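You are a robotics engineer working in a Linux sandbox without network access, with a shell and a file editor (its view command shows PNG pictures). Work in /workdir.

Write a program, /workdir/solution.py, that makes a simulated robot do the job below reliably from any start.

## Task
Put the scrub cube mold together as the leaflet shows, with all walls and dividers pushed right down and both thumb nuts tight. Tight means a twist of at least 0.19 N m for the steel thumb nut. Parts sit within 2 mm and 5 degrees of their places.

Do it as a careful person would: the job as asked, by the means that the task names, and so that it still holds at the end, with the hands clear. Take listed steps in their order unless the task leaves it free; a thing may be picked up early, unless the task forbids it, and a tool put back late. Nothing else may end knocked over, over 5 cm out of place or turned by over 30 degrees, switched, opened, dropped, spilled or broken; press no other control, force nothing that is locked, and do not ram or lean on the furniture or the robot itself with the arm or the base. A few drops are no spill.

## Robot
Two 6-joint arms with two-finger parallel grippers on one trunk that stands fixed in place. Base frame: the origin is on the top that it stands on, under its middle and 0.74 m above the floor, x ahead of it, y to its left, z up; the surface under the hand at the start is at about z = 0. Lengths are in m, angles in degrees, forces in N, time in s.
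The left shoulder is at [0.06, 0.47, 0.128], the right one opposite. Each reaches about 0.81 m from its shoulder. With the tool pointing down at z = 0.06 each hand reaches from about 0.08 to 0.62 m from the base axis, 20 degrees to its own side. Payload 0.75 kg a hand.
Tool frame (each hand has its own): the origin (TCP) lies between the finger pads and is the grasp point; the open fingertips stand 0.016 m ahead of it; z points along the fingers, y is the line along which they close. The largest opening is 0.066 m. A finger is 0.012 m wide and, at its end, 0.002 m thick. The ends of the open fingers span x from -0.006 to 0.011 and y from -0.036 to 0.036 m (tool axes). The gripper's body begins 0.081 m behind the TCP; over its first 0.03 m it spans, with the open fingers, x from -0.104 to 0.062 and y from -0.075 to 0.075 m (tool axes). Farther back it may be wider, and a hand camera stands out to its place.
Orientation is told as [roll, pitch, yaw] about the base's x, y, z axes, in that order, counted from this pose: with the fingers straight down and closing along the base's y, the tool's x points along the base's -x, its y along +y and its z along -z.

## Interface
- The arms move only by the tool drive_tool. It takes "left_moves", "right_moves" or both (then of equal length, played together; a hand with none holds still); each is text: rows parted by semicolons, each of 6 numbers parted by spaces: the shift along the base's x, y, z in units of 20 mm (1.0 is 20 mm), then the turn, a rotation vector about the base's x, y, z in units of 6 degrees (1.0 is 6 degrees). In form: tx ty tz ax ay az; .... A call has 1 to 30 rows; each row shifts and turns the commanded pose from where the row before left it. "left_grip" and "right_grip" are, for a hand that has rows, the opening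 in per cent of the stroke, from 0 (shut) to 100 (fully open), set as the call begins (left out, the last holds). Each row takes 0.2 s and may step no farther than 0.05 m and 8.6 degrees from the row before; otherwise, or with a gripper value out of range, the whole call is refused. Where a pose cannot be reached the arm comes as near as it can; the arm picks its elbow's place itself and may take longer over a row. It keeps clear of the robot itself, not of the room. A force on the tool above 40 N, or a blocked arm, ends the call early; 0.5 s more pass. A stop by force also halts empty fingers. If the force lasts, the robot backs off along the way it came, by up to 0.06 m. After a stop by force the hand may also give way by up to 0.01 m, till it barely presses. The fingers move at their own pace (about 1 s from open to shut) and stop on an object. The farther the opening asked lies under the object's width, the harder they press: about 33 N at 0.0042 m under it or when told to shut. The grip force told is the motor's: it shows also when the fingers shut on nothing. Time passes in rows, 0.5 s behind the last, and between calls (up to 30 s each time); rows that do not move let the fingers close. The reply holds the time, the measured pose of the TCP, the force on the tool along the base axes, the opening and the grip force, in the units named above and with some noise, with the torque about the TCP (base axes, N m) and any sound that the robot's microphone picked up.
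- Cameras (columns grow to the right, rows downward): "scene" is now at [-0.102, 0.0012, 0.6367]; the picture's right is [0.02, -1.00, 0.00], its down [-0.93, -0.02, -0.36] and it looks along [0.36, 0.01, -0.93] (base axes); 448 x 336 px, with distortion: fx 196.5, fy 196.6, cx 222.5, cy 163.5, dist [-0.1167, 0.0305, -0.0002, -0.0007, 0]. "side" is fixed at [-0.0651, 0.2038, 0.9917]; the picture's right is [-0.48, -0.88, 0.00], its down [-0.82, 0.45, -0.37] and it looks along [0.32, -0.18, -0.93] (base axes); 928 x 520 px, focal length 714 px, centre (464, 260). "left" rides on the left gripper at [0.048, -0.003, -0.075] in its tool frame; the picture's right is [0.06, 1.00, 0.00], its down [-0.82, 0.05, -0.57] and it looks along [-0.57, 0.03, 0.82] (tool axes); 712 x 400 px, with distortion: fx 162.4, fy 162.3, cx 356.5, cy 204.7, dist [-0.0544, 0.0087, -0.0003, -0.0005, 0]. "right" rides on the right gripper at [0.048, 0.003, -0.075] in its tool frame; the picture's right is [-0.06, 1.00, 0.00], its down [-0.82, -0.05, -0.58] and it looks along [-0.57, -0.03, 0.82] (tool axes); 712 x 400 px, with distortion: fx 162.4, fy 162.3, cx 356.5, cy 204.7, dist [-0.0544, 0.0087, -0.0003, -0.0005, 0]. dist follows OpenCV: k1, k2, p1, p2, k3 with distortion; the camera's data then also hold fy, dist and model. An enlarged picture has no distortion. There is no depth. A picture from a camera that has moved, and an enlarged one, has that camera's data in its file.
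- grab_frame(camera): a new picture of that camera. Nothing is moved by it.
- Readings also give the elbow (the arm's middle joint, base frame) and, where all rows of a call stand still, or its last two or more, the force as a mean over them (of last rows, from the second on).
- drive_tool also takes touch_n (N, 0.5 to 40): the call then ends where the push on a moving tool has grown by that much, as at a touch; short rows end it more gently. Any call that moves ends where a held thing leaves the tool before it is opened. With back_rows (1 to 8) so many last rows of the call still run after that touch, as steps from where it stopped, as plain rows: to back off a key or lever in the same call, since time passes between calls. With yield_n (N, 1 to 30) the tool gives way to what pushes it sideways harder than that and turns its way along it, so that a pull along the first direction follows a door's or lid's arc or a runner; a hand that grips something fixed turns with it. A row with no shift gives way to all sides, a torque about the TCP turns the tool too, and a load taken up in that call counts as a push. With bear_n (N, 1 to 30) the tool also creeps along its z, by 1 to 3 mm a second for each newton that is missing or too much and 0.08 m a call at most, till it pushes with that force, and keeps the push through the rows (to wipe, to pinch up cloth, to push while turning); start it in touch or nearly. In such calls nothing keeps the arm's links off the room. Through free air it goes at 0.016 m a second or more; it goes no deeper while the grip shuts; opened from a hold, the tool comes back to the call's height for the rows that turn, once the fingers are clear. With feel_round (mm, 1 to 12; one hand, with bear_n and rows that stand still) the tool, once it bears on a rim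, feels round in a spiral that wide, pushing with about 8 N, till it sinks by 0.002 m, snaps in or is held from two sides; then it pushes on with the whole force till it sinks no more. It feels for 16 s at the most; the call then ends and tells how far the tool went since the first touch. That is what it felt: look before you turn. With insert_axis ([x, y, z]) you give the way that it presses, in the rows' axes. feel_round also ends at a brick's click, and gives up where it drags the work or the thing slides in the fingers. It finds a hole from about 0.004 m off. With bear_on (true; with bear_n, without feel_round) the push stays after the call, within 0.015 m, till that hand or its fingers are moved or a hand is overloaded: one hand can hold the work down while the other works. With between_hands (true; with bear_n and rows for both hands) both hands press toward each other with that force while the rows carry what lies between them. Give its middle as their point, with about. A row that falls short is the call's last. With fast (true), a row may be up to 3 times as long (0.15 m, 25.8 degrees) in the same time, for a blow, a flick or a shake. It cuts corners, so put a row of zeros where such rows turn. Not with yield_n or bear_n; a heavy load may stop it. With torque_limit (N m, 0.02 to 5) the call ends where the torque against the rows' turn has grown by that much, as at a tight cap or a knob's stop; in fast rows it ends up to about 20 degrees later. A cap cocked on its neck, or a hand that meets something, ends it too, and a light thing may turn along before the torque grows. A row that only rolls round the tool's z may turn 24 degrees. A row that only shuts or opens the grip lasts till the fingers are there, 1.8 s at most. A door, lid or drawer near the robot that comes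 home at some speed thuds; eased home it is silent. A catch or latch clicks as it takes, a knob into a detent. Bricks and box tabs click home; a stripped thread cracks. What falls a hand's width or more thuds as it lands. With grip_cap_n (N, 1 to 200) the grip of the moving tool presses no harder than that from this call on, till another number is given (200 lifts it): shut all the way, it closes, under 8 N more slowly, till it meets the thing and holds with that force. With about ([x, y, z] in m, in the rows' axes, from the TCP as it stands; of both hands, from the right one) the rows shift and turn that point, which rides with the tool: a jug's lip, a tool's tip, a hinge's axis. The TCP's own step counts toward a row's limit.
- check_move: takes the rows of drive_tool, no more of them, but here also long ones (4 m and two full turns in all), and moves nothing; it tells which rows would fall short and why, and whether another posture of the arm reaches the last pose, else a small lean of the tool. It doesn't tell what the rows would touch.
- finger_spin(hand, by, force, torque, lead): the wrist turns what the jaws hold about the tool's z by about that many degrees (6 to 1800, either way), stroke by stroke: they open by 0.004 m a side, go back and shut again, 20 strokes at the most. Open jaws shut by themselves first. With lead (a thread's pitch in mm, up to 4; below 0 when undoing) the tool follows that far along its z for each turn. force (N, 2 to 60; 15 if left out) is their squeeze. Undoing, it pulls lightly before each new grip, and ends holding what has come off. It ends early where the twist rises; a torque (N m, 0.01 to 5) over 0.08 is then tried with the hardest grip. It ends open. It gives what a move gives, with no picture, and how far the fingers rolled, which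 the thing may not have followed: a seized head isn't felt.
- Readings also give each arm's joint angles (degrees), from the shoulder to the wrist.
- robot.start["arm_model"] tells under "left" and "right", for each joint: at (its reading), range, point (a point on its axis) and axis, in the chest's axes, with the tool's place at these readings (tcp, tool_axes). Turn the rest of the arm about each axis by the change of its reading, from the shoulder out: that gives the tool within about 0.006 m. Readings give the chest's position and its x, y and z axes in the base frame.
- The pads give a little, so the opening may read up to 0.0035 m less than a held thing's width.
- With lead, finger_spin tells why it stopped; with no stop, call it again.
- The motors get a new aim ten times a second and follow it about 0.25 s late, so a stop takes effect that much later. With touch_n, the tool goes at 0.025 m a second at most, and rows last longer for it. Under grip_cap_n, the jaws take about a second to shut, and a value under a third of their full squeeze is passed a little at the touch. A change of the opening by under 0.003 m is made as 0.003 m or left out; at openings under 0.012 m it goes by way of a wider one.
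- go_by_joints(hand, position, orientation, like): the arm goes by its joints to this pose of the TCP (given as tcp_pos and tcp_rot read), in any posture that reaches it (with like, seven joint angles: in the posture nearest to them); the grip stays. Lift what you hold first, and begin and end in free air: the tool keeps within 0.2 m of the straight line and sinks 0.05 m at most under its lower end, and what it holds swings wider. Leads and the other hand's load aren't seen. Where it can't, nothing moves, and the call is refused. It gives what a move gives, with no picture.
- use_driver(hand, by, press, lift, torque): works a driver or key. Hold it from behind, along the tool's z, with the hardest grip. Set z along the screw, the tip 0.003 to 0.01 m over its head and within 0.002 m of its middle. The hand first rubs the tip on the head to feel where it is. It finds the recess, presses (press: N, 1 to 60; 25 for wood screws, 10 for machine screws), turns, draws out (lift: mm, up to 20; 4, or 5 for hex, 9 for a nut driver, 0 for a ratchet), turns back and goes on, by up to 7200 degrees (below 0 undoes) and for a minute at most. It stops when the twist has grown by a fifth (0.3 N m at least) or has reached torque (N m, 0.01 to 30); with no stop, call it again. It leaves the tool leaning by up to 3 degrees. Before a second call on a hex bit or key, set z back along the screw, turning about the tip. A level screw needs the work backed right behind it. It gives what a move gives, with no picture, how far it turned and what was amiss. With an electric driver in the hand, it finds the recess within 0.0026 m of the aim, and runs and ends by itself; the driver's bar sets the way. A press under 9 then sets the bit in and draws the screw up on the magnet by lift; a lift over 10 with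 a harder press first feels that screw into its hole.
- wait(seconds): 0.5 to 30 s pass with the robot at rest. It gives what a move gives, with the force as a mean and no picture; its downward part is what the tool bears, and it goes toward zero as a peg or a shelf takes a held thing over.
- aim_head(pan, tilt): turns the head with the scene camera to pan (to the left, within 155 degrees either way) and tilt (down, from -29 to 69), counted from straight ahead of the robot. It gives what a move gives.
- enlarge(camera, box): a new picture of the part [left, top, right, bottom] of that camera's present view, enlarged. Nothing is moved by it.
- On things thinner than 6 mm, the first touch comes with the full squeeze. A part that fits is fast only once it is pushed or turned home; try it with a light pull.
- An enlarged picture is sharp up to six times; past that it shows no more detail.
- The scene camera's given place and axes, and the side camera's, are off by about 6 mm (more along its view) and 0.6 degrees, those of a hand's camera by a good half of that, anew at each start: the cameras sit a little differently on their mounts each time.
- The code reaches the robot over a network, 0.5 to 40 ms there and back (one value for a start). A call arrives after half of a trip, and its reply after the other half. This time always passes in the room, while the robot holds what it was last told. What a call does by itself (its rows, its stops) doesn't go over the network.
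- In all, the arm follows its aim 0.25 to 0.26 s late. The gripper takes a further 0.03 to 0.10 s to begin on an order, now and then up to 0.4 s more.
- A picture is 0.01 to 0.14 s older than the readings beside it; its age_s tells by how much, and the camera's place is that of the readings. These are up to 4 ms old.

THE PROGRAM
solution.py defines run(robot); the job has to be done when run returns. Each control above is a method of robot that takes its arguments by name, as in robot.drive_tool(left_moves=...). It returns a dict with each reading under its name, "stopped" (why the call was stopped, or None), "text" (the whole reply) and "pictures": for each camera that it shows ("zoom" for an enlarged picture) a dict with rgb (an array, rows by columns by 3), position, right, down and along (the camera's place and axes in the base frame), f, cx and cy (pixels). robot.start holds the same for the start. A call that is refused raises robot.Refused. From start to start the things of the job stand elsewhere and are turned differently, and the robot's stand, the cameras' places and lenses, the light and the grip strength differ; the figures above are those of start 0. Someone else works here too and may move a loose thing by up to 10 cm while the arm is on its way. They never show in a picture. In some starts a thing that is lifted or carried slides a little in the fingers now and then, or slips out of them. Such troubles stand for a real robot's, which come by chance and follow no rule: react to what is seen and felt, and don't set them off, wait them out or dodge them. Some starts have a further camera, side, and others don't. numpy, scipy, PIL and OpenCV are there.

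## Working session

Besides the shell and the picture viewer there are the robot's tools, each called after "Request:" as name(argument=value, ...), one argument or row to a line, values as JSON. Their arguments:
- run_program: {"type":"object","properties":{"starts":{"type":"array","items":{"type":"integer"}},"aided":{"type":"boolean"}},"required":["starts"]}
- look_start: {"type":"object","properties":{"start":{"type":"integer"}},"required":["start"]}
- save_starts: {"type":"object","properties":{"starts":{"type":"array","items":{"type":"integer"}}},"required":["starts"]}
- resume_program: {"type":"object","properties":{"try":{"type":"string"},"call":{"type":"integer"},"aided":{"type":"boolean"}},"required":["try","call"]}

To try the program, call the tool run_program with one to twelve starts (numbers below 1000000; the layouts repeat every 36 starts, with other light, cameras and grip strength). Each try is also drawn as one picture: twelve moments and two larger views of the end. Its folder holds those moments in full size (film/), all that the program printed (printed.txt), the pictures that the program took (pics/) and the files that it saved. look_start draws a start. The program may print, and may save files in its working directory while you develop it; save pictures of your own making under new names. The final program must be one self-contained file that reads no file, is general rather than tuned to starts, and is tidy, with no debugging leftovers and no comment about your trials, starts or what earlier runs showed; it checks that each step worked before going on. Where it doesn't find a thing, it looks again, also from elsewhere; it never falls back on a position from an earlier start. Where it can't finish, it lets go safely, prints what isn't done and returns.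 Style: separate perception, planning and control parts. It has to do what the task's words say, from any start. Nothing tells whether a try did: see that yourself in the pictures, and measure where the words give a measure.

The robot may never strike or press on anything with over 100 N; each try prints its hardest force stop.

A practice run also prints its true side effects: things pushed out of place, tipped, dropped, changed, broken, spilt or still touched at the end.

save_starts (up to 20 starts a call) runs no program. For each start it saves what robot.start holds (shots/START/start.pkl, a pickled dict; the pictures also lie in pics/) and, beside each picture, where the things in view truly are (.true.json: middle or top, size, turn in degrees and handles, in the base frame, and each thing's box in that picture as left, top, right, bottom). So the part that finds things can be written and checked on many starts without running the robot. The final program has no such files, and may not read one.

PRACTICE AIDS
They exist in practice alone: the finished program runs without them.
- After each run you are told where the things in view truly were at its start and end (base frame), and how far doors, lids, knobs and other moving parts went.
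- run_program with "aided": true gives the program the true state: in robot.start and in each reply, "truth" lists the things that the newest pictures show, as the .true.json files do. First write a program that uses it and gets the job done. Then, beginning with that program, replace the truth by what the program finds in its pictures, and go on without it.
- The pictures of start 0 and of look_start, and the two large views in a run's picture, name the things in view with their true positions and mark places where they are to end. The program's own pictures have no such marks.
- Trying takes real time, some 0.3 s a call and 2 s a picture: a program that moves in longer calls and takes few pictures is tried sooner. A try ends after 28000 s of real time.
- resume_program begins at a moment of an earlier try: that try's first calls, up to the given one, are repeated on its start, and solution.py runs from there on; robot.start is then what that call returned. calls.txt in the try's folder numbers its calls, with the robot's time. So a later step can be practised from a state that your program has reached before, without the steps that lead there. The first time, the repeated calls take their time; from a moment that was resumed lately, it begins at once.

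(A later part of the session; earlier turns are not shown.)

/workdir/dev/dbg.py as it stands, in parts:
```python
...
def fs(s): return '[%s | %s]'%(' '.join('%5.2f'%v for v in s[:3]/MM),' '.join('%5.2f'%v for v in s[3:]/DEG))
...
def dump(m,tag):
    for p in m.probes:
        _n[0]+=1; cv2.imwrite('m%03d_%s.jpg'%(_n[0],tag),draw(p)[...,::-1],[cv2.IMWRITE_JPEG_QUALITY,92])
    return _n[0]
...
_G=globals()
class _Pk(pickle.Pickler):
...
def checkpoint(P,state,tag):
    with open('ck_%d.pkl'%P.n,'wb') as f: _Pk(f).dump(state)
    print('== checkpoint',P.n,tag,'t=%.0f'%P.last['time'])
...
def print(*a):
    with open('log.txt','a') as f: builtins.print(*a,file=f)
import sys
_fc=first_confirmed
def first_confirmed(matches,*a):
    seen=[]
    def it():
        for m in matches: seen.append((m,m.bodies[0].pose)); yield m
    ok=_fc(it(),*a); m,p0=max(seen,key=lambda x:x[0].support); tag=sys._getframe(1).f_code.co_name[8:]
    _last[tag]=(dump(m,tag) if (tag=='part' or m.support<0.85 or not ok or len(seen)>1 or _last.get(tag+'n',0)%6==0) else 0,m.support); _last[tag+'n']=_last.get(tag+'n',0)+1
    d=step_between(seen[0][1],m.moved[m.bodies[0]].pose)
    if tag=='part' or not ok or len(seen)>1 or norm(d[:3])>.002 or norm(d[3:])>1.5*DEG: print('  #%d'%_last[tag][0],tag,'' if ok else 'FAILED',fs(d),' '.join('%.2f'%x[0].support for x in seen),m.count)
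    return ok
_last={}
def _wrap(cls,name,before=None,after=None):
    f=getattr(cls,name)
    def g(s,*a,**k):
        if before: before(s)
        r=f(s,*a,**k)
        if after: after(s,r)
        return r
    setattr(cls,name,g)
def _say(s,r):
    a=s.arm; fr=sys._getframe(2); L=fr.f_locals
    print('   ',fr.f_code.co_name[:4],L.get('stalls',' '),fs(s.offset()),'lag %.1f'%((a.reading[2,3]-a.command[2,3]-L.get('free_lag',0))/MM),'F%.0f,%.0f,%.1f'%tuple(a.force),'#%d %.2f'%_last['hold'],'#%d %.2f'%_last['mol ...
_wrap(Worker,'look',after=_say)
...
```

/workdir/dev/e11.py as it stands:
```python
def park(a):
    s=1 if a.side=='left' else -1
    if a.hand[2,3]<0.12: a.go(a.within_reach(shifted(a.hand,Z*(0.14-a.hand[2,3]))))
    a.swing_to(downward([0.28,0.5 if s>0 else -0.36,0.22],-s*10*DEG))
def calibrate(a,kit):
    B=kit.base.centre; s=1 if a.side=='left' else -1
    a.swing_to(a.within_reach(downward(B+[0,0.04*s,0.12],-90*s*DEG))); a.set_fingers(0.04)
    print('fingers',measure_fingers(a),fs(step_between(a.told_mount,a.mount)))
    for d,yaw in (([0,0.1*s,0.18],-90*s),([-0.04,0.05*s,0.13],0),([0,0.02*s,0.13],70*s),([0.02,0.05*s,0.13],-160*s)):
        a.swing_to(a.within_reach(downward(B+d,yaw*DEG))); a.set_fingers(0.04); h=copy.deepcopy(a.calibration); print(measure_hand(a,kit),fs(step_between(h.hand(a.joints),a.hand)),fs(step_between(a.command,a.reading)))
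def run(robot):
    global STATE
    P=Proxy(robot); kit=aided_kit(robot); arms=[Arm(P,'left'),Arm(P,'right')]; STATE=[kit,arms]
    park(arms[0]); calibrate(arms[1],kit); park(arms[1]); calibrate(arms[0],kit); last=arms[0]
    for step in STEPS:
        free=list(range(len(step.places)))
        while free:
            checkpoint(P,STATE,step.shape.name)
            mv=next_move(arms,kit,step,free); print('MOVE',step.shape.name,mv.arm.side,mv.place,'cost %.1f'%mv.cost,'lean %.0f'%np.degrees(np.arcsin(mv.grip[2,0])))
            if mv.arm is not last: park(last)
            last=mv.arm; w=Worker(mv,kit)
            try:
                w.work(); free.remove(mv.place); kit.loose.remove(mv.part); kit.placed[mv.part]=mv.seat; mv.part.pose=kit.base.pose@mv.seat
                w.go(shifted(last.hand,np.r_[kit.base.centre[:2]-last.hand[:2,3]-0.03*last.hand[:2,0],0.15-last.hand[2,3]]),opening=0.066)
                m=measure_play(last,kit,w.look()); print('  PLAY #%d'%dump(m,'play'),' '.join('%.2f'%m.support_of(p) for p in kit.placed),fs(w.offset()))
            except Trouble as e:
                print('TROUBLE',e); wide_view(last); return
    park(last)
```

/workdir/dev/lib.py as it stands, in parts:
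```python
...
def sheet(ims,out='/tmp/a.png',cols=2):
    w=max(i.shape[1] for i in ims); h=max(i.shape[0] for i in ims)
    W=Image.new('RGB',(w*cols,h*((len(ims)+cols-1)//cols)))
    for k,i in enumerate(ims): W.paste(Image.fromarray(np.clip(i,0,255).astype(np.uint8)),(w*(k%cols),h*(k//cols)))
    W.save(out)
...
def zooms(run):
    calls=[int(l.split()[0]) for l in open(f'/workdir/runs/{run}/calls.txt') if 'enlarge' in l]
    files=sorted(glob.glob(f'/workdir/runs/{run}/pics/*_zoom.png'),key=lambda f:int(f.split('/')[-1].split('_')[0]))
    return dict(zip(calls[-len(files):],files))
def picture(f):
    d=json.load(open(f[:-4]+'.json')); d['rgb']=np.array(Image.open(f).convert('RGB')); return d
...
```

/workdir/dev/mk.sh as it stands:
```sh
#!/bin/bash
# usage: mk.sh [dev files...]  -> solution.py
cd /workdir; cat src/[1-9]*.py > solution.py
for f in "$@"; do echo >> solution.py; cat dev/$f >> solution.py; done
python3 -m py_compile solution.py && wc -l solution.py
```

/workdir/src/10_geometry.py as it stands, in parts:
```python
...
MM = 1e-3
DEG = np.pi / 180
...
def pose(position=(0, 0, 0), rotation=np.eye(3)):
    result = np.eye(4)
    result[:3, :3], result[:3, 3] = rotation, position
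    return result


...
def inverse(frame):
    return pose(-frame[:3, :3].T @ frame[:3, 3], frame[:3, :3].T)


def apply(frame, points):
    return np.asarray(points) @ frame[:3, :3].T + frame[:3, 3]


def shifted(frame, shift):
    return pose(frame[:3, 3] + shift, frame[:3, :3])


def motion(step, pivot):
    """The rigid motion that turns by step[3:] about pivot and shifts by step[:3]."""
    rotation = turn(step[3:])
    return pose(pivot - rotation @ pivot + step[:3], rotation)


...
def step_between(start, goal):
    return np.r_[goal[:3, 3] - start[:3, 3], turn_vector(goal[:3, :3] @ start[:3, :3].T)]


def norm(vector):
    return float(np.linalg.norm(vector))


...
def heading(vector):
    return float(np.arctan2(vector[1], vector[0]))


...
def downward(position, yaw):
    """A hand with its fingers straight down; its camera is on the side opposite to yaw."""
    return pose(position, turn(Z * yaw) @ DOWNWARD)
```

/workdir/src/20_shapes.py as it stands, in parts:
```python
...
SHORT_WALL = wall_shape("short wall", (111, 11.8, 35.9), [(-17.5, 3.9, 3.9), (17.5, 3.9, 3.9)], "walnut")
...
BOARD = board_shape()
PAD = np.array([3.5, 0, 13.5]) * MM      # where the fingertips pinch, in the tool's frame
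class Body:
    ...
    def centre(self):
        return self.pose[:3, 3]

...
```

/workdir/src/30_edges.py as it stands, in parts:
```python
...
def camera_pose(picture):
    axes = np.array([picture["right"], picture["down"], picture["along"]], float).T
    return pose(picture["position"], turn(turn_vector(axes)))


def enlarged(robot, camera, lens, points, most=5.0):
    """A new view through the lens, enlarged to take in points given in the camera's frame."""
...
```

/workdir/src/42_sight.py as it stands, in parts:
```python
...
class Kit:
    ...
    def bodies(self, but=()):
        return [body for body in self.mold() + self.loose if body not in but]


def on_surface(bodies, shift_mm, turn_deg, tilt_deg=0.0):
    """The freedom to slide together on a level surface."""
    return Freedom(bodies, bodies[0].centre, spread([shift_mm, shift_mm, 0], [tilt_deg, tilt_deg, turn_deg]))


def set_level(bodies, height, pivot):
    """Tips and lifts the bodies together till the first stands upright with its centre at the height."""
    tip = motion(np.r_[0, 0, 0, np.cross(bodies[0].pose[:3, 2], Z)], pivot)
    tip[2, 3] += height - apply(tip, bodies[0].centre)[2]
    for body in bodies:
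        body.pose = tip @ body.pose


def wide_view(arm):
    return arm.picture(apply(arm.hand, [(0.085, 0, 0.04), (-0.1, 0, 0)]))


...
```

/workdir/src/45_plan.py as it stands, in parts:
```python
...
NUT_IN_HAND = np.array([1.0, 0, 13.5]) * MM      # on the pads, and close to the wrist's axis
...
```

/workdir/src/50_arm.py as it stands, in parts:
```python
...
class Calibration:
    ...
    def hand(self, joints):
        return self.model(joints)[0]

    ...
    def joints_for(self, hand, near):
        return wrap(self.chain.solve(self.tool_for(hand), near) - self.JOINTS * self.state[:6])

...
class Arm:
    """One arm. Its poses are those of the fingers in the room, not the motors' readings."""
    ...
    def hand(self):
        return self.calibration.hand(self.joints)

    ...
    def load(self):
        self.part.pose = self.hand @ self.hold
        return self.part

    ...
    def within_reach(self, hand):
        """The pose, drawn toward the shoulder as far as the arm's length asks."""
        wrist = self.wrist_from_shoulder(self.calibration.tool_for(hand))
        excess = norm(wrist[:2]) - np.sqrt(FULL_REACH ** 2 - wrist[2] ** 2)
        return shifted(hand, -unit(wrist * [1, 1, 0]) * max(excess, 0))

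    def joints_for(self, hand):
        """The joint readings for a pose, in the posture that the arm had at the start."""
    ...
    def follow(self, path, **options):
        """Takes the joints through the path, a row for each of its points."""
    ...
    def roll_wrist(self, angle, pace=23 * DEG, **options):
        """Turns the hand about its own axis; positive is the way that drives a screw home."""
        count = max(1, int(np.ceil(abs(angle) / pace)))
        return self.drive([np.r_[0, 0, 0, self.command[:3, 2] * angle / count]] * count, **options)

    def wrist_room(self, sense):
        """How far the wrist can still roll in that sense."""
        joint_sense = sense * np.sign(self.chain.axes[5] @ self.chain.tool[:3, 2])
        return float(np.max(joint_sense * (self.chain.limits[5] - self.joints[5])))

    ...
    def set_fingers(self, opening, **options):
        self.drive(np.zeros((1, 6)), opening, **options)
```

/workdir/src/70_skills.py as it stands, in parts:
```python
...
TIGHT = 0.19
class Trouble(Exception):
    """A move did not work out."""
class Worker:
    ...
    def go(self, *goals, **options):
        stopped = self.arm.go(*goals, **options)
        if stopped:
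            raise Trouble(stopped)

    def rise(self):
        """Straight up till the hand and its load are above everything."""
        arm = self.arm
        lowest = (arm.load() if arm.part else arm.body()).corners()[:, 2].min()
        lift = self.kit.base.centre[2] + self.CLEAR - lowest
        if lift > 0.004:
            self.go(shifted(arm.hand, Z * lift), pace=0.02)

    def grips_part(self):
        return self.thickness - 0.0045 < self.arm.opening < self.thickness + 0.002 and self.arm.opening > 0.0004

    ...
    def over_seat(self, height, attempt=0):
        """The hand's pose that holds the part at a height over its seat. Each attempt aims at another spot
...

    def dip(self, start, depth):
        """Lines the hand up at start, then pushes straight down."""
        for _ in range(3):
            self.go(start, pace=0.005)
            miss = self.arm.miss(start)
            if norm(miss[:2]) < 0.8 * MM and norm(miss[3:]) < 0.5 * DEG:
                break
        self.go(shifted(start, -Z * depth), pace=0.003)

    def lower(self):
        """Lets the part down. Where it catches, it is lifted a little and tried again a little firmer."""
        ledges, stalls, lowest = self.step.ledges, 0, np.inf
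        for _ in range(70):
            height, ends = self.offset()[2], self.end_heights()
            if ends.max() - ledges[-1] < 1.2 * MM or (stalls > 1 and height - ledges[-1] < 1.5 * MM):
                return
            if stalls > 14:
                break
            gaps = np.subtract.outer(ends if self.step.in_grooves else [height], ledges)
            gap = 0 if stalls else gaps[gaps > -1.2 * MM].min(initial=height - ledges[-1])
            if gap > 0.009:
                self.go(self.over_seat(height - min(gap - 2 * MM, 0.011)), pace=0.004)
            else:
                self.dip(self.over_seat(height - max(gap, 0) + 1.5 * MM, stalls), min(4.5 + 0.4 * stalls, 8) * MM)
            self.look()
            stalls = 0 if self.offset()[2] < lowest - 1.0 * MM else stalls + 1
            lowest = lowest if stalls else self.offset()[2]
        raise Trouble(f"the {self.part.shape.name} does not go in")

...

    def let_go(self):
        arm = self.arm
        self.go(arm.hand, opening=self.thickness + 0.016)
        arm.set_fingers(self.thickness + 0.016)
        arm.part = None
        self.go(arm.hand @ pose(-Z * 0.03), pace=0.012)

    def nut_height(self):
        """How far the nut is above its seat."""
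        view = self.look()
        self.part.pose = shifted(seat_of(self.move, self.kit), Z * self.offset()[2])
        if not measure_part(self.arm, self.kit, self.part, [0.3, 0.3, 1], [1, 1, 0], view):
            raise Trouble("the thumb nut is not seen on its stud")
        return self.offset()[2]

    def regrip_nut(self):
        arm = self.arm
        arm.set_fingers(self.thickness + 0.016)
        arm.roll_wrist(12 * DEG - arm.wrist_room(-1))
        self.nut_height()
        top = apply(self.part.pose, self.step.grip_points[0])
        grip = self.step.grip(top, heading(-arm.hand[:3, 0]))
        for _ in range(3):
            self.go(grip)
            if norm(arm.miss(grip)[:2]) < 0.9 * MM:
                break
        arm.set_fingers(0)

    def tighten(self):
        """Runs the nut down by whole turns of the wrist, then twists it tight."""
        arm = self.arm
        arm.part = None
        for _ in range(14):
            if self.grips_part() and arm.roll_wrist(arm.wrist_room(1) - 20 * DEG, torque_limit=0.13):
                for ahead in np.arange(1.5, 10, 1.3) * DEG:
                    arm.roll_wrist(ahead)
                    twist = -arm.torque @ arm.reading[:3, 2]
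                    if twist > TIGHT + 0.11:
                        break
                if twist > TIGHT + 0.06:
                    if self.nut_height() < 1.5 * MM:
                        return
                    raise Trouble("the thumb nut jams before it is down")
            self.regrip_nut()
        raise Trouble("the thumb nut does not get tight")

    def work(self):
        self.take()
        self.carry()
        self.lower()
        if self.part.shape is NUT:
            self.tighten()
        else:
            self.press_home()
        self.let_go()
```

```bash
cd /workdir; python3 - <<'EOF'
p='src/70_skills.py'; s=open(p).read()
a=s.index('    def regrip_nut'); b=s.index('    def work')
s=s[:a]+'''    def regrip_nut(self, pinch, room):
        """Takes the nut afresh at that point of the hand, with room for the wrist to turn it."""
        arm = self.arm
        self.open_fingers()
        arm.roll_wrist(min(max(arm.wrist_room(1) - room, 12 * DEG - arm.wrist_room(-1)), 0))
        self.nut_height()
        rim = apply(self.part.pose, self.step.grip_points[0] - Z * self.step.grip_depth)
        self.line_up(downward(rim, heading(-arm.hand[:3, 0])) @ pose(-pinch))
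        arm.set_fingers(0)
        if not self.grips_part():
            raise Trouble("the fingers did not close on the thumb nut")

    def run_down(self):
        """Runs the nut down its stud by whole turns of the wrist, till it resists."""
        arm = self.arm
        for _ in range(14):
            self.regrip_nut(NUT_IN_HAND, 2 * np.pi)
            self.go(shifted(arm.hand, -Z * MM))
            if arm.roll_wrist(arm.wrist_room(1) - 12 * DEG, torque_limit=0.11):
                return
        raise Trouble("the thumb nut does not run down")

    def twist_tight(self):
        arm, twists = self.arm, [0]
        self.regrip_nut(PAD, 60 * DEG)
        start, pivot = arm.hand, self.part.centre
        for angle in np.arange(2.5, 30, 1.2) * DEG:
            self.go(motion(np.r_[0, 0, 0, -Z * angle], pivot) @ start)
            twists.append(arm.torque[2])
            if np.mean(twists[-2:]) > TIGHT + 0.1:
                return True
        return np.mean(twists[-6:]) > TIGHT + 0.04

    def tighten(self):
        self.arm.part = None
        for _ in range(3):
            self.run_down()
            if self.twist_tight() and self.nut_height() < 1.5 * MM:
                return
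        raise Trouble("the thumb nut does not get tight")

'''+s[b:]
a=s.index('    def dip('); b=s.index('    def lower')
s=s[:a]+s[b:]
s=s.replace('''    def rise(self):''','''    def line_up(self, goal):
        for _ in range(3):
            self.go(goal, pace=0.005)
            miss = self.arm.miss(goal)
            if norm(miss[:2]) < 0.8 * MM and norm(miss[3:]) < 0.5 * DEG:
                return

    def rise(self):''')
s=s.replace('''                self.dip(self.over_seat(height - max(gap, 0) + 1.5 * MM, stalls), min(4.5 + 0.4 * stalls, 8) * MM)
''','''                hover = self.over_seat(height - max(gap, 0) + 1.5 * MM, stalls)
                self.line_up(hover)
                self.go(shifted(hover, -Z * min(4.5 + 0.4 * stalls, 8) * MM), pace=0.003)
''')
s=s.replace('''    def let_go(self):
        arm = self.arm
        self.go(arm.hand, opening=self.thickness + 0.016)
        arm.set_fingers(self.thickness + 0.016)
        arm.part = None
        self.go(arm.hand @ pose(-Z * 0.03), pace=0.012)
''','''    def open_fingers(self):
        self.arm.follow([self.arm.joints] * 2, opening=self.thickness + 0.016)
        self.arm.part = None

    def let_go(self):
        self.open_fingers()
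        self.go(self.arm.hand @ pose(-Z * 0.03), pace=0.012)
''')
s=s.replace('''    def tighten(self):
        self.arm.part = None
''','''    def tighten(self):
''')
open(p,'w').write(s)
p='src/42_sight.py'; s=open(p).read()
s=s.replace('''if body not in but]
''','''if body not in but]

    def settle(self, part):
        """Takes a part that seems to stand nearly level on the board or the table to do just that."""
        foot = part.centre[2] - part.shape.size[2] / 2
        for level in (self.board.centre[2], self.board.centre[2] - BOARD.size[2]):
            if part.pose[2, 2] > np.cos(3 * DEG) and abs(foot - level) < 2.5 * MM:
                set_level([part], level + part.shape.size[2] / 2, part.centre)
''')
open(p,'w').write(s)
p='dev/dbg.py'; s=open(p).read()
a=s.index('import sys\n_fc'); b=s.index('def _wrap')
s=s[:a]+'''import sys
_me=match_edges; _M=[]; _last={'hold':(0,0),'mold':(0,0)}
def match_edges(*a,**k):
    m=_me(*a,**k); _M.append((m,m.bodies[0].pose)); return m
def _watch(tag):
    f=_G['measure_'+tag]
    def g(*a,**k):
        _M.clear(); ok=f(*a,**k); m=max(_M,key=lambda x:x[0].support)[0]; c=_last[tag+'n']=_last.get(tag+'n',0)+1
        d=step_between(_M[0][1],m.bodies[0].pose); big=norm(d[:3])>.002 or norm(d[3:])>1.5*DEG
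        _last[tag]=(dump(m,tag) if (tag=='part' or m.support<0.85 or big or c%6==0) else 0,m.support)
        if not ok or big or m.support<0.8: print('  #%d'%_last[tag][0],tag,'' if ok else 'FAILED',fs(d),' '.join('%.2f'%x[0].support for x in _M),m.count)
        return ok
    _G['measure_'+tag]=g
for _t in ('hold','mold','part'): _watch(_t)
'''+s[b:]
s=s.replace("'lag %.1f'%((a.reading[2,3]-a.command[2,3]-L.get('free_lag',0))/MM),","'c%d'%a.robot.n,")
s+='''_go=Arm.go; MISS=[]
def _go2(s,*g,**k):
    q=s.joints; r=_go(s,*g,**k); MISS.append((sys._getframe(2).f_code.co_name,s.side,s.part and s.part.shape.name,q,s.joints,s.joints_for(s.within_reach(g[-1])),s.miss(g[-1]),s.force,s.torque)); return r
Arm.go=_go2
'''
open(p,'w').write(s)
p='dev/e11.py'; s=open(p).read()
s=s.replace("park(arms[0]); calibrate(arms[1],kit);","park(arms[0]); park(arms[1]); pics(P,kit); calibrate(arms[1],kit);")
s=s.replace("def run(robot):","""def pics(P,kit):
    P.aim_head(pan=15,tilt=62); lens=P.grab_frame(camera='scene')['pictures']['scene']; C=inverse(camera_pose(lens))
    for x,y,z in [(0.3,0.1,1.8),(0.3,-0.12,3),(0.3,0.1,3),(0.26,0.34,3),(*kit.base.centre[:2],6),(*(kit.base.centre[:2]+[.04,-.225]),6)]+[(*p.centre[:2],6) for p in kit.loose if p.shape is SHORT_WALL]: enlarged(P,'scene',lens,apply(C,[(x,y,0.02)]),z)
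def run(robot):
    try: run1(robot)
    finally: pickle.dump(MISS,open('miss.pkl','wb'))
def run1(robot):""")
s=s.replace("print('TROUBLE',e); wide_view(last); return","print('TROUBLE',e); checkpoint(P,[STATE,w],'trouble'); wide_view(last); w.rise(); park(last); pics(P,kit); return")
s=s.replace("    park(last)\n","    park(last); pics(P,kit)\n") if s.endswith("    park(last)\n") else s
open(p,'w').write(s)
EOF
tail -5 dev/e11.py; dev/mk.sh dbg.py e11.py; rm -rf runs/00[3-57-9]_* runs/01[0-6]_* ; df -h /workdir | tail -1
```

```text
                w.go(shifted(last.hand,np.r_[kit.base.centre[:2]-last.hand[:2,3]-0.03*last.hand[:2,0],0.15-last.hand[2,3]]),opening=0.066)
                m=measure_play(last,kit,w.look()); print('  PLAY #%d'%dump(m,'play'),' '.join('%.2f'%m.support_of(p) for p in kit.placed),fs(w.offset()))
            except Trouble as e:
                print('TROUBLE',e); checkpoint(P,[STATE,w],'trouble'); wide_view(last); w.rise(); park(last); pics(P,kit); return
    park(last); pics(P,kit)
1392 solution.py
/dev/vda        252G  2.3G   79G   3% /
```

Request:
run_program(
  starts=[1,3,4,8,2,26],
  aided=true,
)

```text
start 1: the program ran to its end; ended at 381 s after 383 calls; force stops 0; side effects: none; picture: runs/019_start1/film.png
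truly, at the start (base frame, m): long mold wall middle [0.432, 0.307, 0.029], turned -90.0 degrees; short mold wall middle [0.307, 0.307, 0.027], turned -90.0 degrees; long divider middle [0.391, -0.15, 0.031], turned -90.0 degrees; long mold wall middle [0.37, 0.307, 0.029], turned -90.0 degrees; short mold wall middle [0.21, 0.347, 0.027], turned -35.0 degrees; long divider middle [0.436, -0.15, 0.031], turned -90.0 degrees; short divider middle [0.258, -0.15, 0.031], turned -90.0 degrees; short divider middle [0.303, -0.15, 0.031], turned -90.0 degrees; short divider middle [0.346, -0.15, 0.031], turned -90.0 degrees; steel thumb nut middle [0.434, 0.04, 0.017], turned 0.0 degrees; steel thumb nut middle [0.445, 0.143, 0.017], turned 83.0 degrees; mold base middle [0.307, 0.075, 0.043], turned -90.0 degrees; mold parts board middle [0.337, 0.075, 0.011], turned -90.0 degrees; mold leaflet middle [0.578, 0.076, 0.133], turned -92.0 degrees
truly, at the end (base frame, m): long mold wall middle [0.244, 0.075, 0.045], turned 90.0 degrees; short mold wall middle [0.308, 0.0, 0.047], turned 180.0 degrees; long divider middle [0.391, -0.15, 0.031], turned -90.0 degrees; long mold wall middle [0.371, 0.075, 0.045], turned -90.0 degrees; short mold wall middle [0.308, 0.15, 0.047], turned 0.0 degrees; long divider middle [0.436, -0.15, 0.031], turned -90.0 degrees; short divider middle [0.258, -0.15, 0.031], turned -90.0 degrees; short divider middle [0.303, -0.15, 0.031], turned -90.0 degrees; short divider middle [0.346, -0.15, 0.031], turned -90.0 degrees; steel thumb nut middle [0.241, 0.093, 0.073], turned 12.0 degrees; steel thumb nut middle [0.373, 0.057, 0.073], turned 2.0 degrees

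start 3: the program ran to its end; ended at 449 s after 466 calls; force stops 0; side effects: mould long0 is still touched; picture: runs/019_start3/film.png
truly, at the start (base frame, m): long mold wall middle [0.382, 0.307, 0.029], turned -90.0 degrees; short mold wall middle [0.257, 0.307, 0.027], turned -90.0 degrees; long divider middle [0.341, -0.15, 0.031], turned -90.0 degrees; long mold wall middle [0.32, 0.307, 0.029], turned -90.0 degrees; short mold wall middle [0.175, 0.355, 0.027], turned 165.0 degrees; long divider middle [0.386, -0.15, 0.031], turned -90.0 degrees; short divider middle [0.208, -0.15, 0.031], turned -90.0 degrees; short divider middle [0.253, -0.15, 0.031], turned -90.0 degrees; short divider middle [0.296, -0.15, 0.031], turned -90.0 degrees; steel thumb nut middle [0.371, 0.084, 0.017], turned -108.0 degrees; steel thumb nut middle [0.388, 0.134, 0.017], turned -121.0 degrees; mold base middle [0.257, 0.075, 0.043], turned -90.0 degrees; mold parts board middle [0.287, 0.075, 0.011], turned -90.0 degrees; mold leaflet middle [0.526, 0.092, 0.133], turned -91.0 degrees
truly, at the end (base frame, m): long mold wall middle [0.188, 0.065, 0.045], turned 85.0 degrees; short mold wall middle [0.258, 0.133, 0.047], turned -6.0 degrees; long divider middle [0.268, -0.362, 0.206], turned 10.0 degrees; long mold wall middle [0.314, 0.053, 0.045], turned -95.0 degrees; short mold wall middle [0.244, -0.015, 0.047], turned 174.0 degrees; long divider middle [0.234, 0.061, 0.051], turned -95.0 degrees; short divider middle [0.208, -0.15, 0.031], turned -90.0 degrees; short divider middle [0.253, -0.15, 0.031], turned -90.0 degrees; short divider middle [0.296, -0.15, 0.031], turned -90.0 degrees; steel thumb nut middle [0.315, 0.035, 0.073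], turned 177.0 degrees; steel thumb nut middle [0.187, 0.082, 0.073], turned -88.0 degrees

start 4: the program ran to its end; ended at 284 s after 319 calls; force stops 0; side effects: none; picture: runs/019_start4/film.png
truly, at the start (base frame, m): long mold wall middle [0.382, 0.307, 0.029], turned -90.0 degrees; short mold wall middle [0.257, 0.307, 0.027], turned -90.0 degrees; long divider middle [0.341, -0.15, 0.031], turned -90.0 degrees; long mold wall middle [0.32, 0.307, 0.029], turned -90.0 degrees; short mold wall middle [0.165, 0.299, 0.027], turned 101.0 degrees; long divider middle [0.386, -0.15, 0.031], turned -90.0 degrees; short divider middle [0.208, -0.15, 0.031], turned -90.0 degrees; short divider middle [0.253, -0.15, 0.031], turned -90.0 degrees; short divider middle [0.296, -0.15, 0.031], turned -90.0 degrees; steel thumb nut middle [0.384, 0.04, 0.017], turned 0.0 degrees; steel thumb nut middle [0.384, 0.11, 0.017], turned 0.0 degrees; mold leaflet middle [0.52, 0.075, 0.133], turned -90.0 degrees; mold base middle [0.257, 0.075, 0.043], turned -90.0 degrees; mold parts board middle [0.287, 0.075, 0.011], turned -90.0 degrees
truly, at the end (base frame, m): long mold wall middle [0.194, 0.076, 0.045], turned 90.0 degrees; short mold wall middle [0.258, 0.003, 0.047], turned -179.0 degrees; long divider middle [0.341, -0.15, 0.031], turned -90.0 degrees; long mold wall middle [0.321, 0.078, 0.045], turned -89.0 degrees; short mold wall middle [0.257, 0.151, 0.047], turned 1.0 degrees; long divider middle [0.386, -0.15, 0.031], turned -90.0 degrees; short divider middle [0.208, -0.15, 0.031], turned -90.0 degrees; short divider middle [0.253, -0.15, 0.031], turned -90.0 degrees; short divider middle [0.296, -0.15, 0.031], turned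 -90.0 degrees; steel thumb nut middle [0.384, 0.04, 0.017], turned 0.0 degrees; steel thumb nut middle [0.323, 0.06, 0.073], turned -21.0 degrees

start 8: the program ran to its end; ended at 286 s after 307 calls; force stops 0; side effects: none; picture: runs/019_start8/film.png
truly, at the start (base frame, m): long mold wall middle [0.382, 0.307, 0.029], turned -90.0 degrees; short mold wall middle [0.257, 0.307, 0.027], turned -90.0 degrees; long divider middle [0.341, -0.15, 0.031], turned -90.0 degrees; long mold wall middle [0.32, 0.307, 0.029], turned -90.0 degrees; short mold wall middle [0.176, 0.348, 0.027], turned 45.0 degrees; long divider middle [0.386, -0.15, 0.031], turned -90.0 degrees; short divider middle [0.208, -0.15, 0.031], turned -90.0 degrees; short divider middle [0.253, -0.15, 0.031], turned -90.0 degrees; short divider middle [0.296, -0.15, 0.031], turned -90.0 degrees; steel thumb nut middle [0.384, 0.04, 0.017], turned 0.0 degrees; steel thumb nut middle [0.386, 0.154, 0.017], turned -140.0 degrees; mold base middle [0.257, 0.075, 0.043], turned -90.0 degrees; mold parts board middle [0.287, 0.075, 0.011], turned -90.0 degrees; mold leaflet middle [0.527, 0.078, 0.133], turned -90.0 degrees
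truly, at the end (base frame, m): long mold wall middle [0.194, 0.075, 0.045], turned 91.0 degrees; short mold wall middle [0.256, 0.151, 0.047], turned 1.0 degrees; long divider middle [0.341, -0.15, 0.031], turned -90.0 degrees; long mold wall middle [0.32, 0.077, 0.045], turned -89.0 degrees; short mold wall middle [0.259, 0.002, 0.047], turned -179.0 degrees; long divider middle [0.386, -0.15, 0.031], turned -90.0 degrees; short divider middle [0.208, -0.15, 0.031], turned -90.0 degrees; short divider middle [0.253, -0.15, 0.031], turned -90.0 degrees; short divider middle [0.296, -0.15, 0.031], turned -90.0 degrees; steel thumb nut middle [0.384, 0.04, 0.017], turned 0.0 degrees; steel thumb nut middle [0.323, 0.06, 0.073], turned -140.0 degrees

start 2: the program ran to its end; ended at 63 s after 77 calls; force stops 0; side effects: none; picture: runs/019_start2/film.png
truly, at the start (base frame, m): long mold wall middle [0.382, 0.307, 0.029], turned -90.0 degrees; short mold wall middle [0.257, 0.307, 0.027], turned -90.0 degrees; long divider middle [0.341, -0.15, 0.031], turned -90.0 degrees; long mold wall middle [0.32, 0.307, 0.029], turned -90.0 degrees; short mold wall middle [0.029, 0.197, 0.018], turned -87.0 degrees; long divider middle [0.386, -0.15, 0.031], turned -90.0 degrees; short divider middle [0.208, -0.15, 0.031], turned -90.0 degrees; short divider middle [0.253, -0.15, 0.031], turned -90.0 degrees; short divider middle [0.296, -0.15, 0.031], turned -90.0 degrees; steel thumb nut middle [0.395, 0.029, 0.017], turned 163.0 degrees; steel thumb nut middle [0.385, 0.168, 0.017], turned -22.0 degrees; mold leaflet middle [0.52, 0.075, 0.133], turned -90.0 degrees; mold base middle [0.257, 0.075, 0.043], turned -90.0 degrees; mold parts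 board middle [0.287, 0.075, 0.011], turned -90.0 degrees
truly, at the end (base frame, m): long mold wall middle [0.194, 0.075, 0.045], turned 90.0 degrees; short mold wall middle [0.257, 0.307, 0.027], turned -90.0 degrees; long divider middle [0.341, -0.15, 0.031], turned -90.0 degrees; long mold wall middle [0.32, 0.307, 0.029], turned -90.0 degrees; short mold wall middle [0.029, 0.197, 0.018], turned -87.0 degrees; long divider middle [0.386, -0.15, 0.031], turned -90.0 degrees; short divider middle [0.208, -0.15, 0.031], turned -90.0 degrees; short divider middle [0.253, -0.15, 0.031], turned -90.0 degrees; short divider middle [0.296, -0.15, 0.031], turned -90.0 degrees; steel thumb nut middle [0.395, 0.029, 0.017], turned 163.0 degrees; steel thumb nut middle [0.385, 0.168, 0.017], turned -22.0 degrees

start 26: the program ran to its end; ended at 81 s after 103 calls; force stops 0; side effects: none; picture: runs/019_start26/film.png
truly, at the start (base frame, m): long mold wall middle [0.432, 0.357, 0.029], turned -90.0 degrees; short mold wall middle [0.307, 0.357, 0.027], turned -90.0 degrees; long divider middle [0.391, -0.1, 0.031], turned -90.0 degrees; long mold wall middle [0.37, 0.357, 0.029], turned -90.0 degrees; short mold wall middle [0.221, 0.442, 0.027], turned -119.0 degrees; long divider middle [0.436, -0.1, 0.031], turned -90.0 degrees; short divider middle [0.258, -0.1, 0.031], turned -90.0 degrees; short divider middle [0.303, -0.1, 0.031], turned -90.0 degrees; short divider middle [0.346, -0.1, 0.031], turned -90.0 degrees; steel thumb nut middle [0.434, 0.09, 0.017], turned 0.0 degrees; steel thumb nut middle [0.429, 0.151, 0.017], turned -99.0 degrees; mold base middle [0.307, 0.125, 0.043], turned -90.0 degrees; mold parts board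 middle [0.337, 0.125, 0.011], turned -90.0 degrees; mold leaflet middle [0.57, 0.125, 0.133], turned -90.0 degrees
truly, at the end (base frame, m): long mold wall middle [0.244, 0.125, 0.045], turned 90.0 degrees; short mold wall middle [0.307, 0.357, 0.027], turned -90.0 degrees; long divider middle [0.391, -0.1, 0.031], turned -90.0 degrees; long mold wall middle [0.368, 0.355, 0.029], turned -91.0 degrees; short mold wall middle [0.221, 0.442, 0.027], turned -119.0 degrees; long divider middle [0.436, -0.1, 0.031], turned -90.0 degrees; short divider middle [0.258, -0.1, 0.031], turned -90.0 degrees; short divider middle [0.303, -0.1, 0.031], turned -90.0 degrees; short divider middle [0.346, -0.1, 0.031], turned -90.0 degrees; steel thumb nut middle [0.434, 0.09, 0.017], turned 0.0 degrees; steel thumb nut middle [0.429, 0.151, 0.017], turned -99.0 degrees; mold base middle [0.307, 0.125, 0.043], turned -90.0 degrees; mold parts board middle [0.337, 0.125, 0.011], turned -90.0 degrees
```

```bash
cd /workdir; for s in 1 3 4 8 2 26; do echo "== $s"; grep -B7 TROUBLE runs/019_start$s/log.txt | cut -c1-130; done
```

```text
== 1
      hand [-0.29 -0.01 15.73] [ 0.04 -0.4 ] base [307.34  75.58   9.71] -89.8
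    nut_   [-0.28  0.01  2.47 | -0.21 -0.14  0.12] c357 F2,-5,0.6 #0 0.99 #0 0.96
      hand [-0.99  1.57 16.15] [0.08 0.21] base [307.5   75.4    9.74] -89.9
   STOP 362 drive_tool stopped in row 14 (left hand): the torque grew by the amount asked; the commanded pose is now the measured 
    nut_   [ 0.67  0.41  1.68 | -0.16 -0.06 -0.16] c365 F1,-5,-3.5 #0 0.99 #0 0.95
      hand [ 0.88  0.66 16.64] [-0.57 -0.24] base [307.15  74.77   9.69] -89.7
   STOP 372 drive_tool stopped in row 1 (left hand): the held thing left the tool; the commanded pose is now the measured one
TROUBLE stopped in row 1 (left hand): the held thing left the tool; the commanded pose is now the measured one
== 3
    lowe 0 [-1.62  0.68 22.32 | -0.31  8.75  0.33] c443 F1,2,6.0 #74 0.95 #0 0.91
  #75 hold  [-0.14 -0.78  2.67 |  6.59  0.25  0.18] 0.81 0.89 86
    lowe 0 [ 0.29  0.74 21.92 | -0.24  6.75  0.32] c445 F-8,-23,5.4 #75 0.89 #0 0.92
  #76 hold  [-0.14  1.39  0.67 |  7.21  0.05  0.24] 0.88 0.96 78
    lowe 1 [-1.94  1.02 25.80 |  0.45  7.43  0.12] c450 F-0,0,7.0 #76 0.96 #0 0.92
  #77 hold  [-0.12  0.68  0.88 |  7.48  0.08 -0.25] 0.76 0.98 69
  #78 mold FAILED [ 0.00  0.00  0.00 |  0.00  0.00  0.00] 0.26 0.51 344
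TROUBLE the mold is not where it was
== 4
      hand [-1.11  0.5  16.66] [-0.23 -0.27] base [256.33  77.2    9.63] -89.3
    nut_   [-0.42 -0.71  1.74 |  0.05 -0.28 -0.15] c290 F-0,2,-2.5 #0 0.95 #0 0.97
      hand [-1.44  1.89 15.36] [-0.15  0.33] base [256.61  77.62   9.48] -89.2
   STOP 294 drive_tool stopped in row 12 (left hand): the torque grew by the amount asked; the commanded pose is now the measured 
    nut_   [-0.10  0.19  1.01 |  0.01 -0.35  0.08] c297 F2,-3,-5.1 #0 0.95 #0 0.96
      hand [ 1.21 -0.15 16.79] [ 0.16 -0.67] base [256.6   77.42   9.38] -89.3
   STOP 308 drive_tool stopped in row 1 (left hand): the held thing left the tool; the commanded pose is now the measured one
TROUBLE stopped in row 1 (left hand): the held thing left the tool; the commanded pose is now the measured one
== 8
      hand [-2.    1.37 15.3 ] [-0.38  0.68] base [255.76  75.39   9.74] -88.3
    nut_   [ 0.79  0.37  2.47 |  0.31  0.49 -0.19] c283 F2,-3,0.1 #0 0.98 #0 0.91
      hand [-1.49  0.89 15.43] [ 0.21 -0.02] base [256.06  75.7    9.82] -88.1
   STOP 288 drive_tool stopped in row 13 (left hand): the torque grew by the amount asked; the commanded pose is now the measured 
    nut_   [ 0.72 -0.08  1.52 |  0.01  0.51  0.57] c291 F0,-1,-5.8 #0 0.98 #0 0.95
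      hand [ 0.31 -0.49 17.74] [ 0.32 -0.62] base [256.85  76.43   9.67] -88.7
   STOP 296 drive_tool stopped in row 1 (left hand): the held thing left the tool; the commanded pose is now the measured one
TROUBLE stopped in row 1 (left hand): the held thing left the tool; the commanded pose is now the measured one
== 2
  #1 part  [ 2.27 -1.25  0.67 | -0.01  0.14  0.01] 0.98 122
    carr   [ 1.03 -1.12 74.66 |  0.13  0.14 -0.10] c56 F-3,11,-3.0 #0 0.99 #0 1.00
    carr   [ 1.16 -1.11 61.18 |  0.22 -0.06  0.04] c58 F1,-1,3.8 #0 0.99 #0 1.00
  hold [ 1.26 -0.06 -1.60 |  0.27  0.47  0.11] w 0.0237 stretch 0.451 [ 72.  13.  95.  -5.  73. -16.]
== checkpoint 58 lower t=53
    lowe 0 [ 0.71  0.15 47.82 | -0.04 -0.16 -0.06] c63 F0,-1,2.6 #0 0.99 #0 1.00
   STOP 64 drive_tool stopped in row 2 (left hand): the held thing left the tool; the commanded pose is now the measured one
TROUBLE stopped in row 2 (left hand): the held thing left the tool; the commanded pose is now the measured one
== 26
    lowe 0 [ 0.14  0.69  0.63 |  0.09 -0.03  0.03] c75 F-0,-1,3.8 #0 0.97 #0 0.98
  lowered t=64
    run1   [-0.00 -0.00  0.00 |  0.00 -0.00 -0.00] c81 F-6,9,-3.7 #0 0.97 #0 0.95
  PLAY #6 0.93 [-0.16  0.12  0.00 | -0.00 -0.00 -0.01]
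== checkpoint 81 long wall t=69
MOVE long wall left 0 cost 0.1 lean 0
   STOP 91 drive_tool stopped in row 4 (left hand): the held thing left the tool; the commanded pose is now the measured one
TROUBLE stopped in row 4 (left hand): the held thing left the tool; the commanded pose is now the measured one
```

```bash
cd /workdir/dev; cat > m1.py <<'EOF'
from lib import *
import collections
A=collections.defaultdict(list)
for run in sorted(glob.glob('/workdir/runs/%s_*'%sys.argv[1])):
    M=pickle.load(open(run+'/miss.pkl','rb'))
    for m in M: A[m[0],m[1],m[2] if m[0] in('line_up','carry') else ''].append(m[6])
    if len(sys.argv)>2:
        print(run)
        for m in M:
            if m[0]==sys.argv[2]: print('  ',fs(m[6]),m[7],m[8],np.degrees(m[4][5]).round(1))
for k in sorted(A,key=str): print(k,len(A[k]),fs(np.median(A[k],0)),fs(np.std(A[k],0)))
EOF
python3 m1.py 019 twist_tight | cut -c1-150; python3 - <<'EOF'
from lib import *
ims=[]
for s,n in ((1,373),(4,309),(8,297),(26,92)):
    ims.append(picture(zooms(f'019_start{s}')[n])['rgb'])
sheet(ims)
EOF
```

```text
/workdir/runs/019_start1
   [-0.13  0.21 -0.10 |  0.01  0.00 -2.30] [  8.6 -14.1  -6.6] [0.22 0.02 0.04] -72.8
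   [-0.09  0.16 -0.19 | -0.01  0.08 -2.50] [  8.1 -11.8  -7.1] [-0.04 -0.17  0.05] -73.7
   [-0.15  0.14 -0.32 |  0.07 -0.05 -2.60] [  9.  -13.7  -4. ] [0.21 0.01 0.17] -74.9
   [-0.12  0.21 -0.32 |  0.27 -0.02 -2.71] [ 12.1 -17.2  -2.2] [0.19 0.31 0.17] -76.1
   [-0.08  0.17 -0.41 |  0.24  0.05 -3.11] [-4.5  7.  -6.7] [-0.2  -0.09  0.21] -76.8
   [-0.13  0.23 -0.51 |  0.15  0.06 -3.31] [-4.6  5.6 -8. ] [-0.23 -0.15  0.26] -77.8
   [-0.18  0.22 -0.55 |  0.27 -0.14 -3.71] [-0.8  0.  -4.5] [-0.17 -0.27  0.25] -78.7
   [-0.23  0.19 -0.56 |  0.27 -0.20 -3.71] [ 2.8 -5.3 -1.9] [-0.21 -0.03  0.33] -80.0
   [-0.29  0.15 -0.55 |  0.24 -0.12 -4.01] [  8.5 -13.   -1.1] [0.15 0.14 0.33] -80.9
   [-0.20  0.48  0.00 | -0.00 -0.00 -2.50] [  7.6  -9.6 -11.4] [-0.06  0.02  0.19] -88.5
   [ 0.42  0.62  0.09 | -0.01 -0.04 -2.10] [ 4.7 -7.  -7.4] [-0.27 -0.19 -0.17] -90.0
   [ 8.42  3.85 -4.80 |  0.62 -0.38 -0.97] [-1.2  2.6  0.3] [-0.09 -0.07 -0.02] -91.7
/workdir/runs/019_start2
/workdir/runs/019_start26
/workdir/runs/019_start3
   [-0.05  0.20 -0.09 |  0.08 -0.07 -1.70] [  3.3 -11.   -3.4] [0.26 0.04 0.1 ] -51.0
   [-0.03  0.25 -0.10 |  0.06  0.06 -2.30] [ 1.8 -4.  -7.6] [-0.23  0.03  0.2 ] -51.5
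   [-0.10  0.30 -0.20 |  0.06  0.04 -2.50] [ 0.  -4.  -6.8] [-0.2  -0.17  0.16] -52.5
   [-0.06  0.26 -0.19 |  0.08 -0.12 -2.80] [ 2.8 -9.1 -5.8] [-0.11 -0.13  0.2 ] -53.6
   [-0.13  0.32 -0.19 |  0.14 -0.06 -3.00] [ 1.4 -5.9 -6.1] [-0.17  0.03  0.27] -54.5
   [-0.10  0.37 -0.29 |  0.07 -0.02 -2.90] [ 2.3 -6.6 -4.7] [0.   0.16 0.27] -55.8
   [-0.06  0.34 -0.29 |  0.14 -0.11 -2.60] [  3.3 -12.5  -3.6] [0.32 0.03 0.22] -57.4
   [ 0.08  0.50 -0.39 |  0.14 -0.13 -2.90] [ 0.2 -3.6 -7.9] [-0.3   0.08  0.26] -58.3
   [ 0.11  0.46 -0.39 |  0.07 -0.08 -3.00] [ 2.6 -9.5 -3.7] [0.18 0.23 0.33] -59.3
   [-0.16  0.11 -0.10 | -0.00  0.00 -2.50] [  8.3 -13.6  -2.1] [0.27 0.3  0.06] -70.2
   [-0.13  0.16 -0.20 |  0.00 -0.01 -2.90] [  7.2 -10.6  -4.2] [0.09 0.12 0.07] -71.0
   [ 0.11  0.32 -0.20 |  0.01 -0.04 -2.50] [  6.3 -10.8  -3.4] [-0.03  0.01  0.04] -72.6
   [ 0.53  0.68 -0.39 |  0.15  0.09 -2.70] [  8.3 -16.   -2.1] [0.32 0.06 0.1 ] -73.5
   [ 0.57  0.64 -0.59 |  0.16  0.07 -2.90] [-5.1  8.  -7.1] [-0.26 -0.24  0.04] -74.5
   [ 0.61  0.60 -0.89 |  0.17 -0.09 -3.00] [-5.2  6.7 -6.6] [-0.26 -0.14  0.12] -75.7
   [ 0.45  0.67 -0.79 |  0.17 -0.11 -3.30] [ 0.5 -0.2 -2.6] [0.21 0.09 0.15] -76.6
   [ 0.48  0.73 -0.79 |  0.17 -0.13 -3.70] [ 0.3 -2.2 -2.6] [-0.29 -0.01  0.31] -77.4
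   [ 0.52  0.80 -0.79 |  0.11 -0.07 -4.20] [  6.7 -13.4   0.5] [0.3  0.16 0.3 ] -78.1
/workdir/runs/019_start4
   [-0.19  0.07 -0.10 | -0.04 -0.09 -2.50] [ 3.8 -4.2 -8.5] [-0.06 -0.15 -0.06] -56.9
   [-0.19  0.21 -0.21 |  0.19 -0.08 -2.90] [ 6.5 -9.8 -5.6] [0.21 0.17 0.03] -57.7
   [ 0.32  0.55 -0.40 |  0.09  0.11 -2.40] [ 2.  -3.3 -4.3] [ 0.25  0.1  -0.01] -59.2
   [ 0.33  0.71 -0.62 |  0.28 -0.21 -2.20] [-3.5  5.  -3.5] [-0.18 -0.22 -0.13] -60.9
   [ 0.44  0.86 -0.92 |  0.29 -0.20 -2.00] [ 3.4 -4.4 -2.7] [ 0.05 -0.01 -0.12] -62.3
   [ 0.46  1.22 -1.02 |  0.31 -0.20 -1.60] [ 2.3 -4.5 -0.3] [ 0.18  0.02 -0.11] -63.8
   [ 2.18  1.84 -2.91 |  0.31  0.16 -2.10] [-4.   8.4 -1.8] [-0.26 -0.09  0.03] -64.1
/workdir/runs/019_start8
   [ 0.92  0.31 -4.00 |  0.21  0.13 -1.78] [-3.2  7.4 -2.1] [-0.27 -0.04 -0.04] -62.9
('carry', 'left', 'long wall') 20 [ 0.30 -0.55  0.79 | -0.17 -0.08  0.10] [ 1.06  0.64  0.88 |  0.15  0.10  0.14]
('carry', 'left', 'short wall') 16 [ 0.18 -0.12  0.05 | -0.10 -0.04  0.02] [ 1.00  0.73  0.73 |  0.12  0.15  0.12]
('carry', 'left', 'thumb nut') 12 [-0.01  0.37  0.16 |  0.06  0.06  0.08] [ 0.96  0.74  0.71 |  0.15  0.15  0.22]
('carry', 'right', 'long divider') 4 [ 1.38  0.88  0.24 |  0.12  0.09 -0.22] [ 1.59  0.41  1.32 |  0.10  0.14  0.02]
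('let_go', 'left', '') 20 [ 0.07  0.13  0.49 | -0.18 -0.06  0.08] [ 0.47  1.06  3.08 |  0.46  0.22  0.64]
('let_go', 'right', '') 1 [ 0.38  0.27  1.45 |  0.40 -0.12 -0.08] [ 0.00  0.00  0.00 |  0.00  0.00  0.00]
('line_up', 'left', 'long wall') 58 [ 0.05 -0.44  0.78 | -0.10 -0.02 -0.01] [ 0.56  0.56  0.85 |  0.14  0.11  0.13]
('line_up', 'left', 'short wall') 42 [ 0.05 -0.26 -0.05 | -0.05  0.03  0.03] [ 0.63  0.38  0.60 |  0.12  0.13  0.14]
('line_up', 'left', 'thumb nut') 22 [ 0.31  0.11 -0.04 |  0.05  0.02  0.06] [ 0.46  0.67  1.91 |  0.23  0.16  0.12]
('line_up', 'left', None) 84 [ 0.16  0.30 -0.63 |  0.11  0.04 -0.10] [ 1.55  0.95  2.22 |  0.33  0.21  0.79]
('line_up', 'right', 'long divider') 11 [ 0.32  2.78 -1.49 | -0.21  0.06  0.02] [ 6.26  8.73  1.70 |  0.43  0.14  0.46]
('lower', 'left', '') 121 [ 0.03 -0.07 -0.18 |  0.04  0.05  0.02] [ 0.42  0.44  1.89 |  0.17  0.13  0.13]
('lower', 'right', '') 10 [-0.29  0.28 -0.59 | -0.02  0.06 -0.08] [ 3.99  5.98  3.11 |  0.30  0.14  0.16]
('press_home', 'left', '') 34 [-0.19  0.04 -4.00 |  0.17  0.12  0.08] [ 0.52  0.37  2.99 |  0.19  0.13  0.16]
('press_home', 'right', '') 2 [-0.55 -0.81 -4.52 | -0.15  0.04 -0.12] [ 0.14  0.01  2.77 |  0.24  0.11  0.03]
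('rise', 'left', '') 29 [ 0.45 -0.21  0.61 | -0.01  0.02  0.08] [ 0.91  1.01  2.98 |  0.38  0.24  0.14]
('rise', 'right', '') 3 [ 1.11  0.69  0.95 |  0.12  0.06  0.01] [ 3.37  7.24  0.12 |  0.12  0.14  0.14]
('run1', 'left', '') 20 [-0.14 -0.46 -0.02 |  0.07  0.04  0.01] [ 0.94  1.58  3.16 |  0.38  0.25  0.66]
('run1', 'right', '') 1 [-1.16 -0.13  1.32 |  0.31  0.04  0.29] [ 0.00  0.00  0.00 |  0.00  0.00  0.00]
('run_down', 'left', '') 42 [-0.00  0.00 -1.00 |  0.00  0.00 -0.00] [ 0.07  0.08  0.06 |  0.08  0.06  0.06]
('take', 'left', '') 80 [ 0.03 -0.26 -0.00 | -0.06 -0.06 -0.01] [ 0.61  0.48  0.97 |  0.11  0.14  0.14]
('take', 'right', '') 6 [ 0.38  0.47  0.84 |  0.07 -0.03  0.01] [ 0.57  0.56  0.76 |  0.11  0.09  0.15]
('twist_tight', 'left', '') 38 [-0.05  0.32 -0.39 |  0.14 -0.05 -2.65] [ 1.40  0.64  1.01 |  0.13  0.11  0.66]
```

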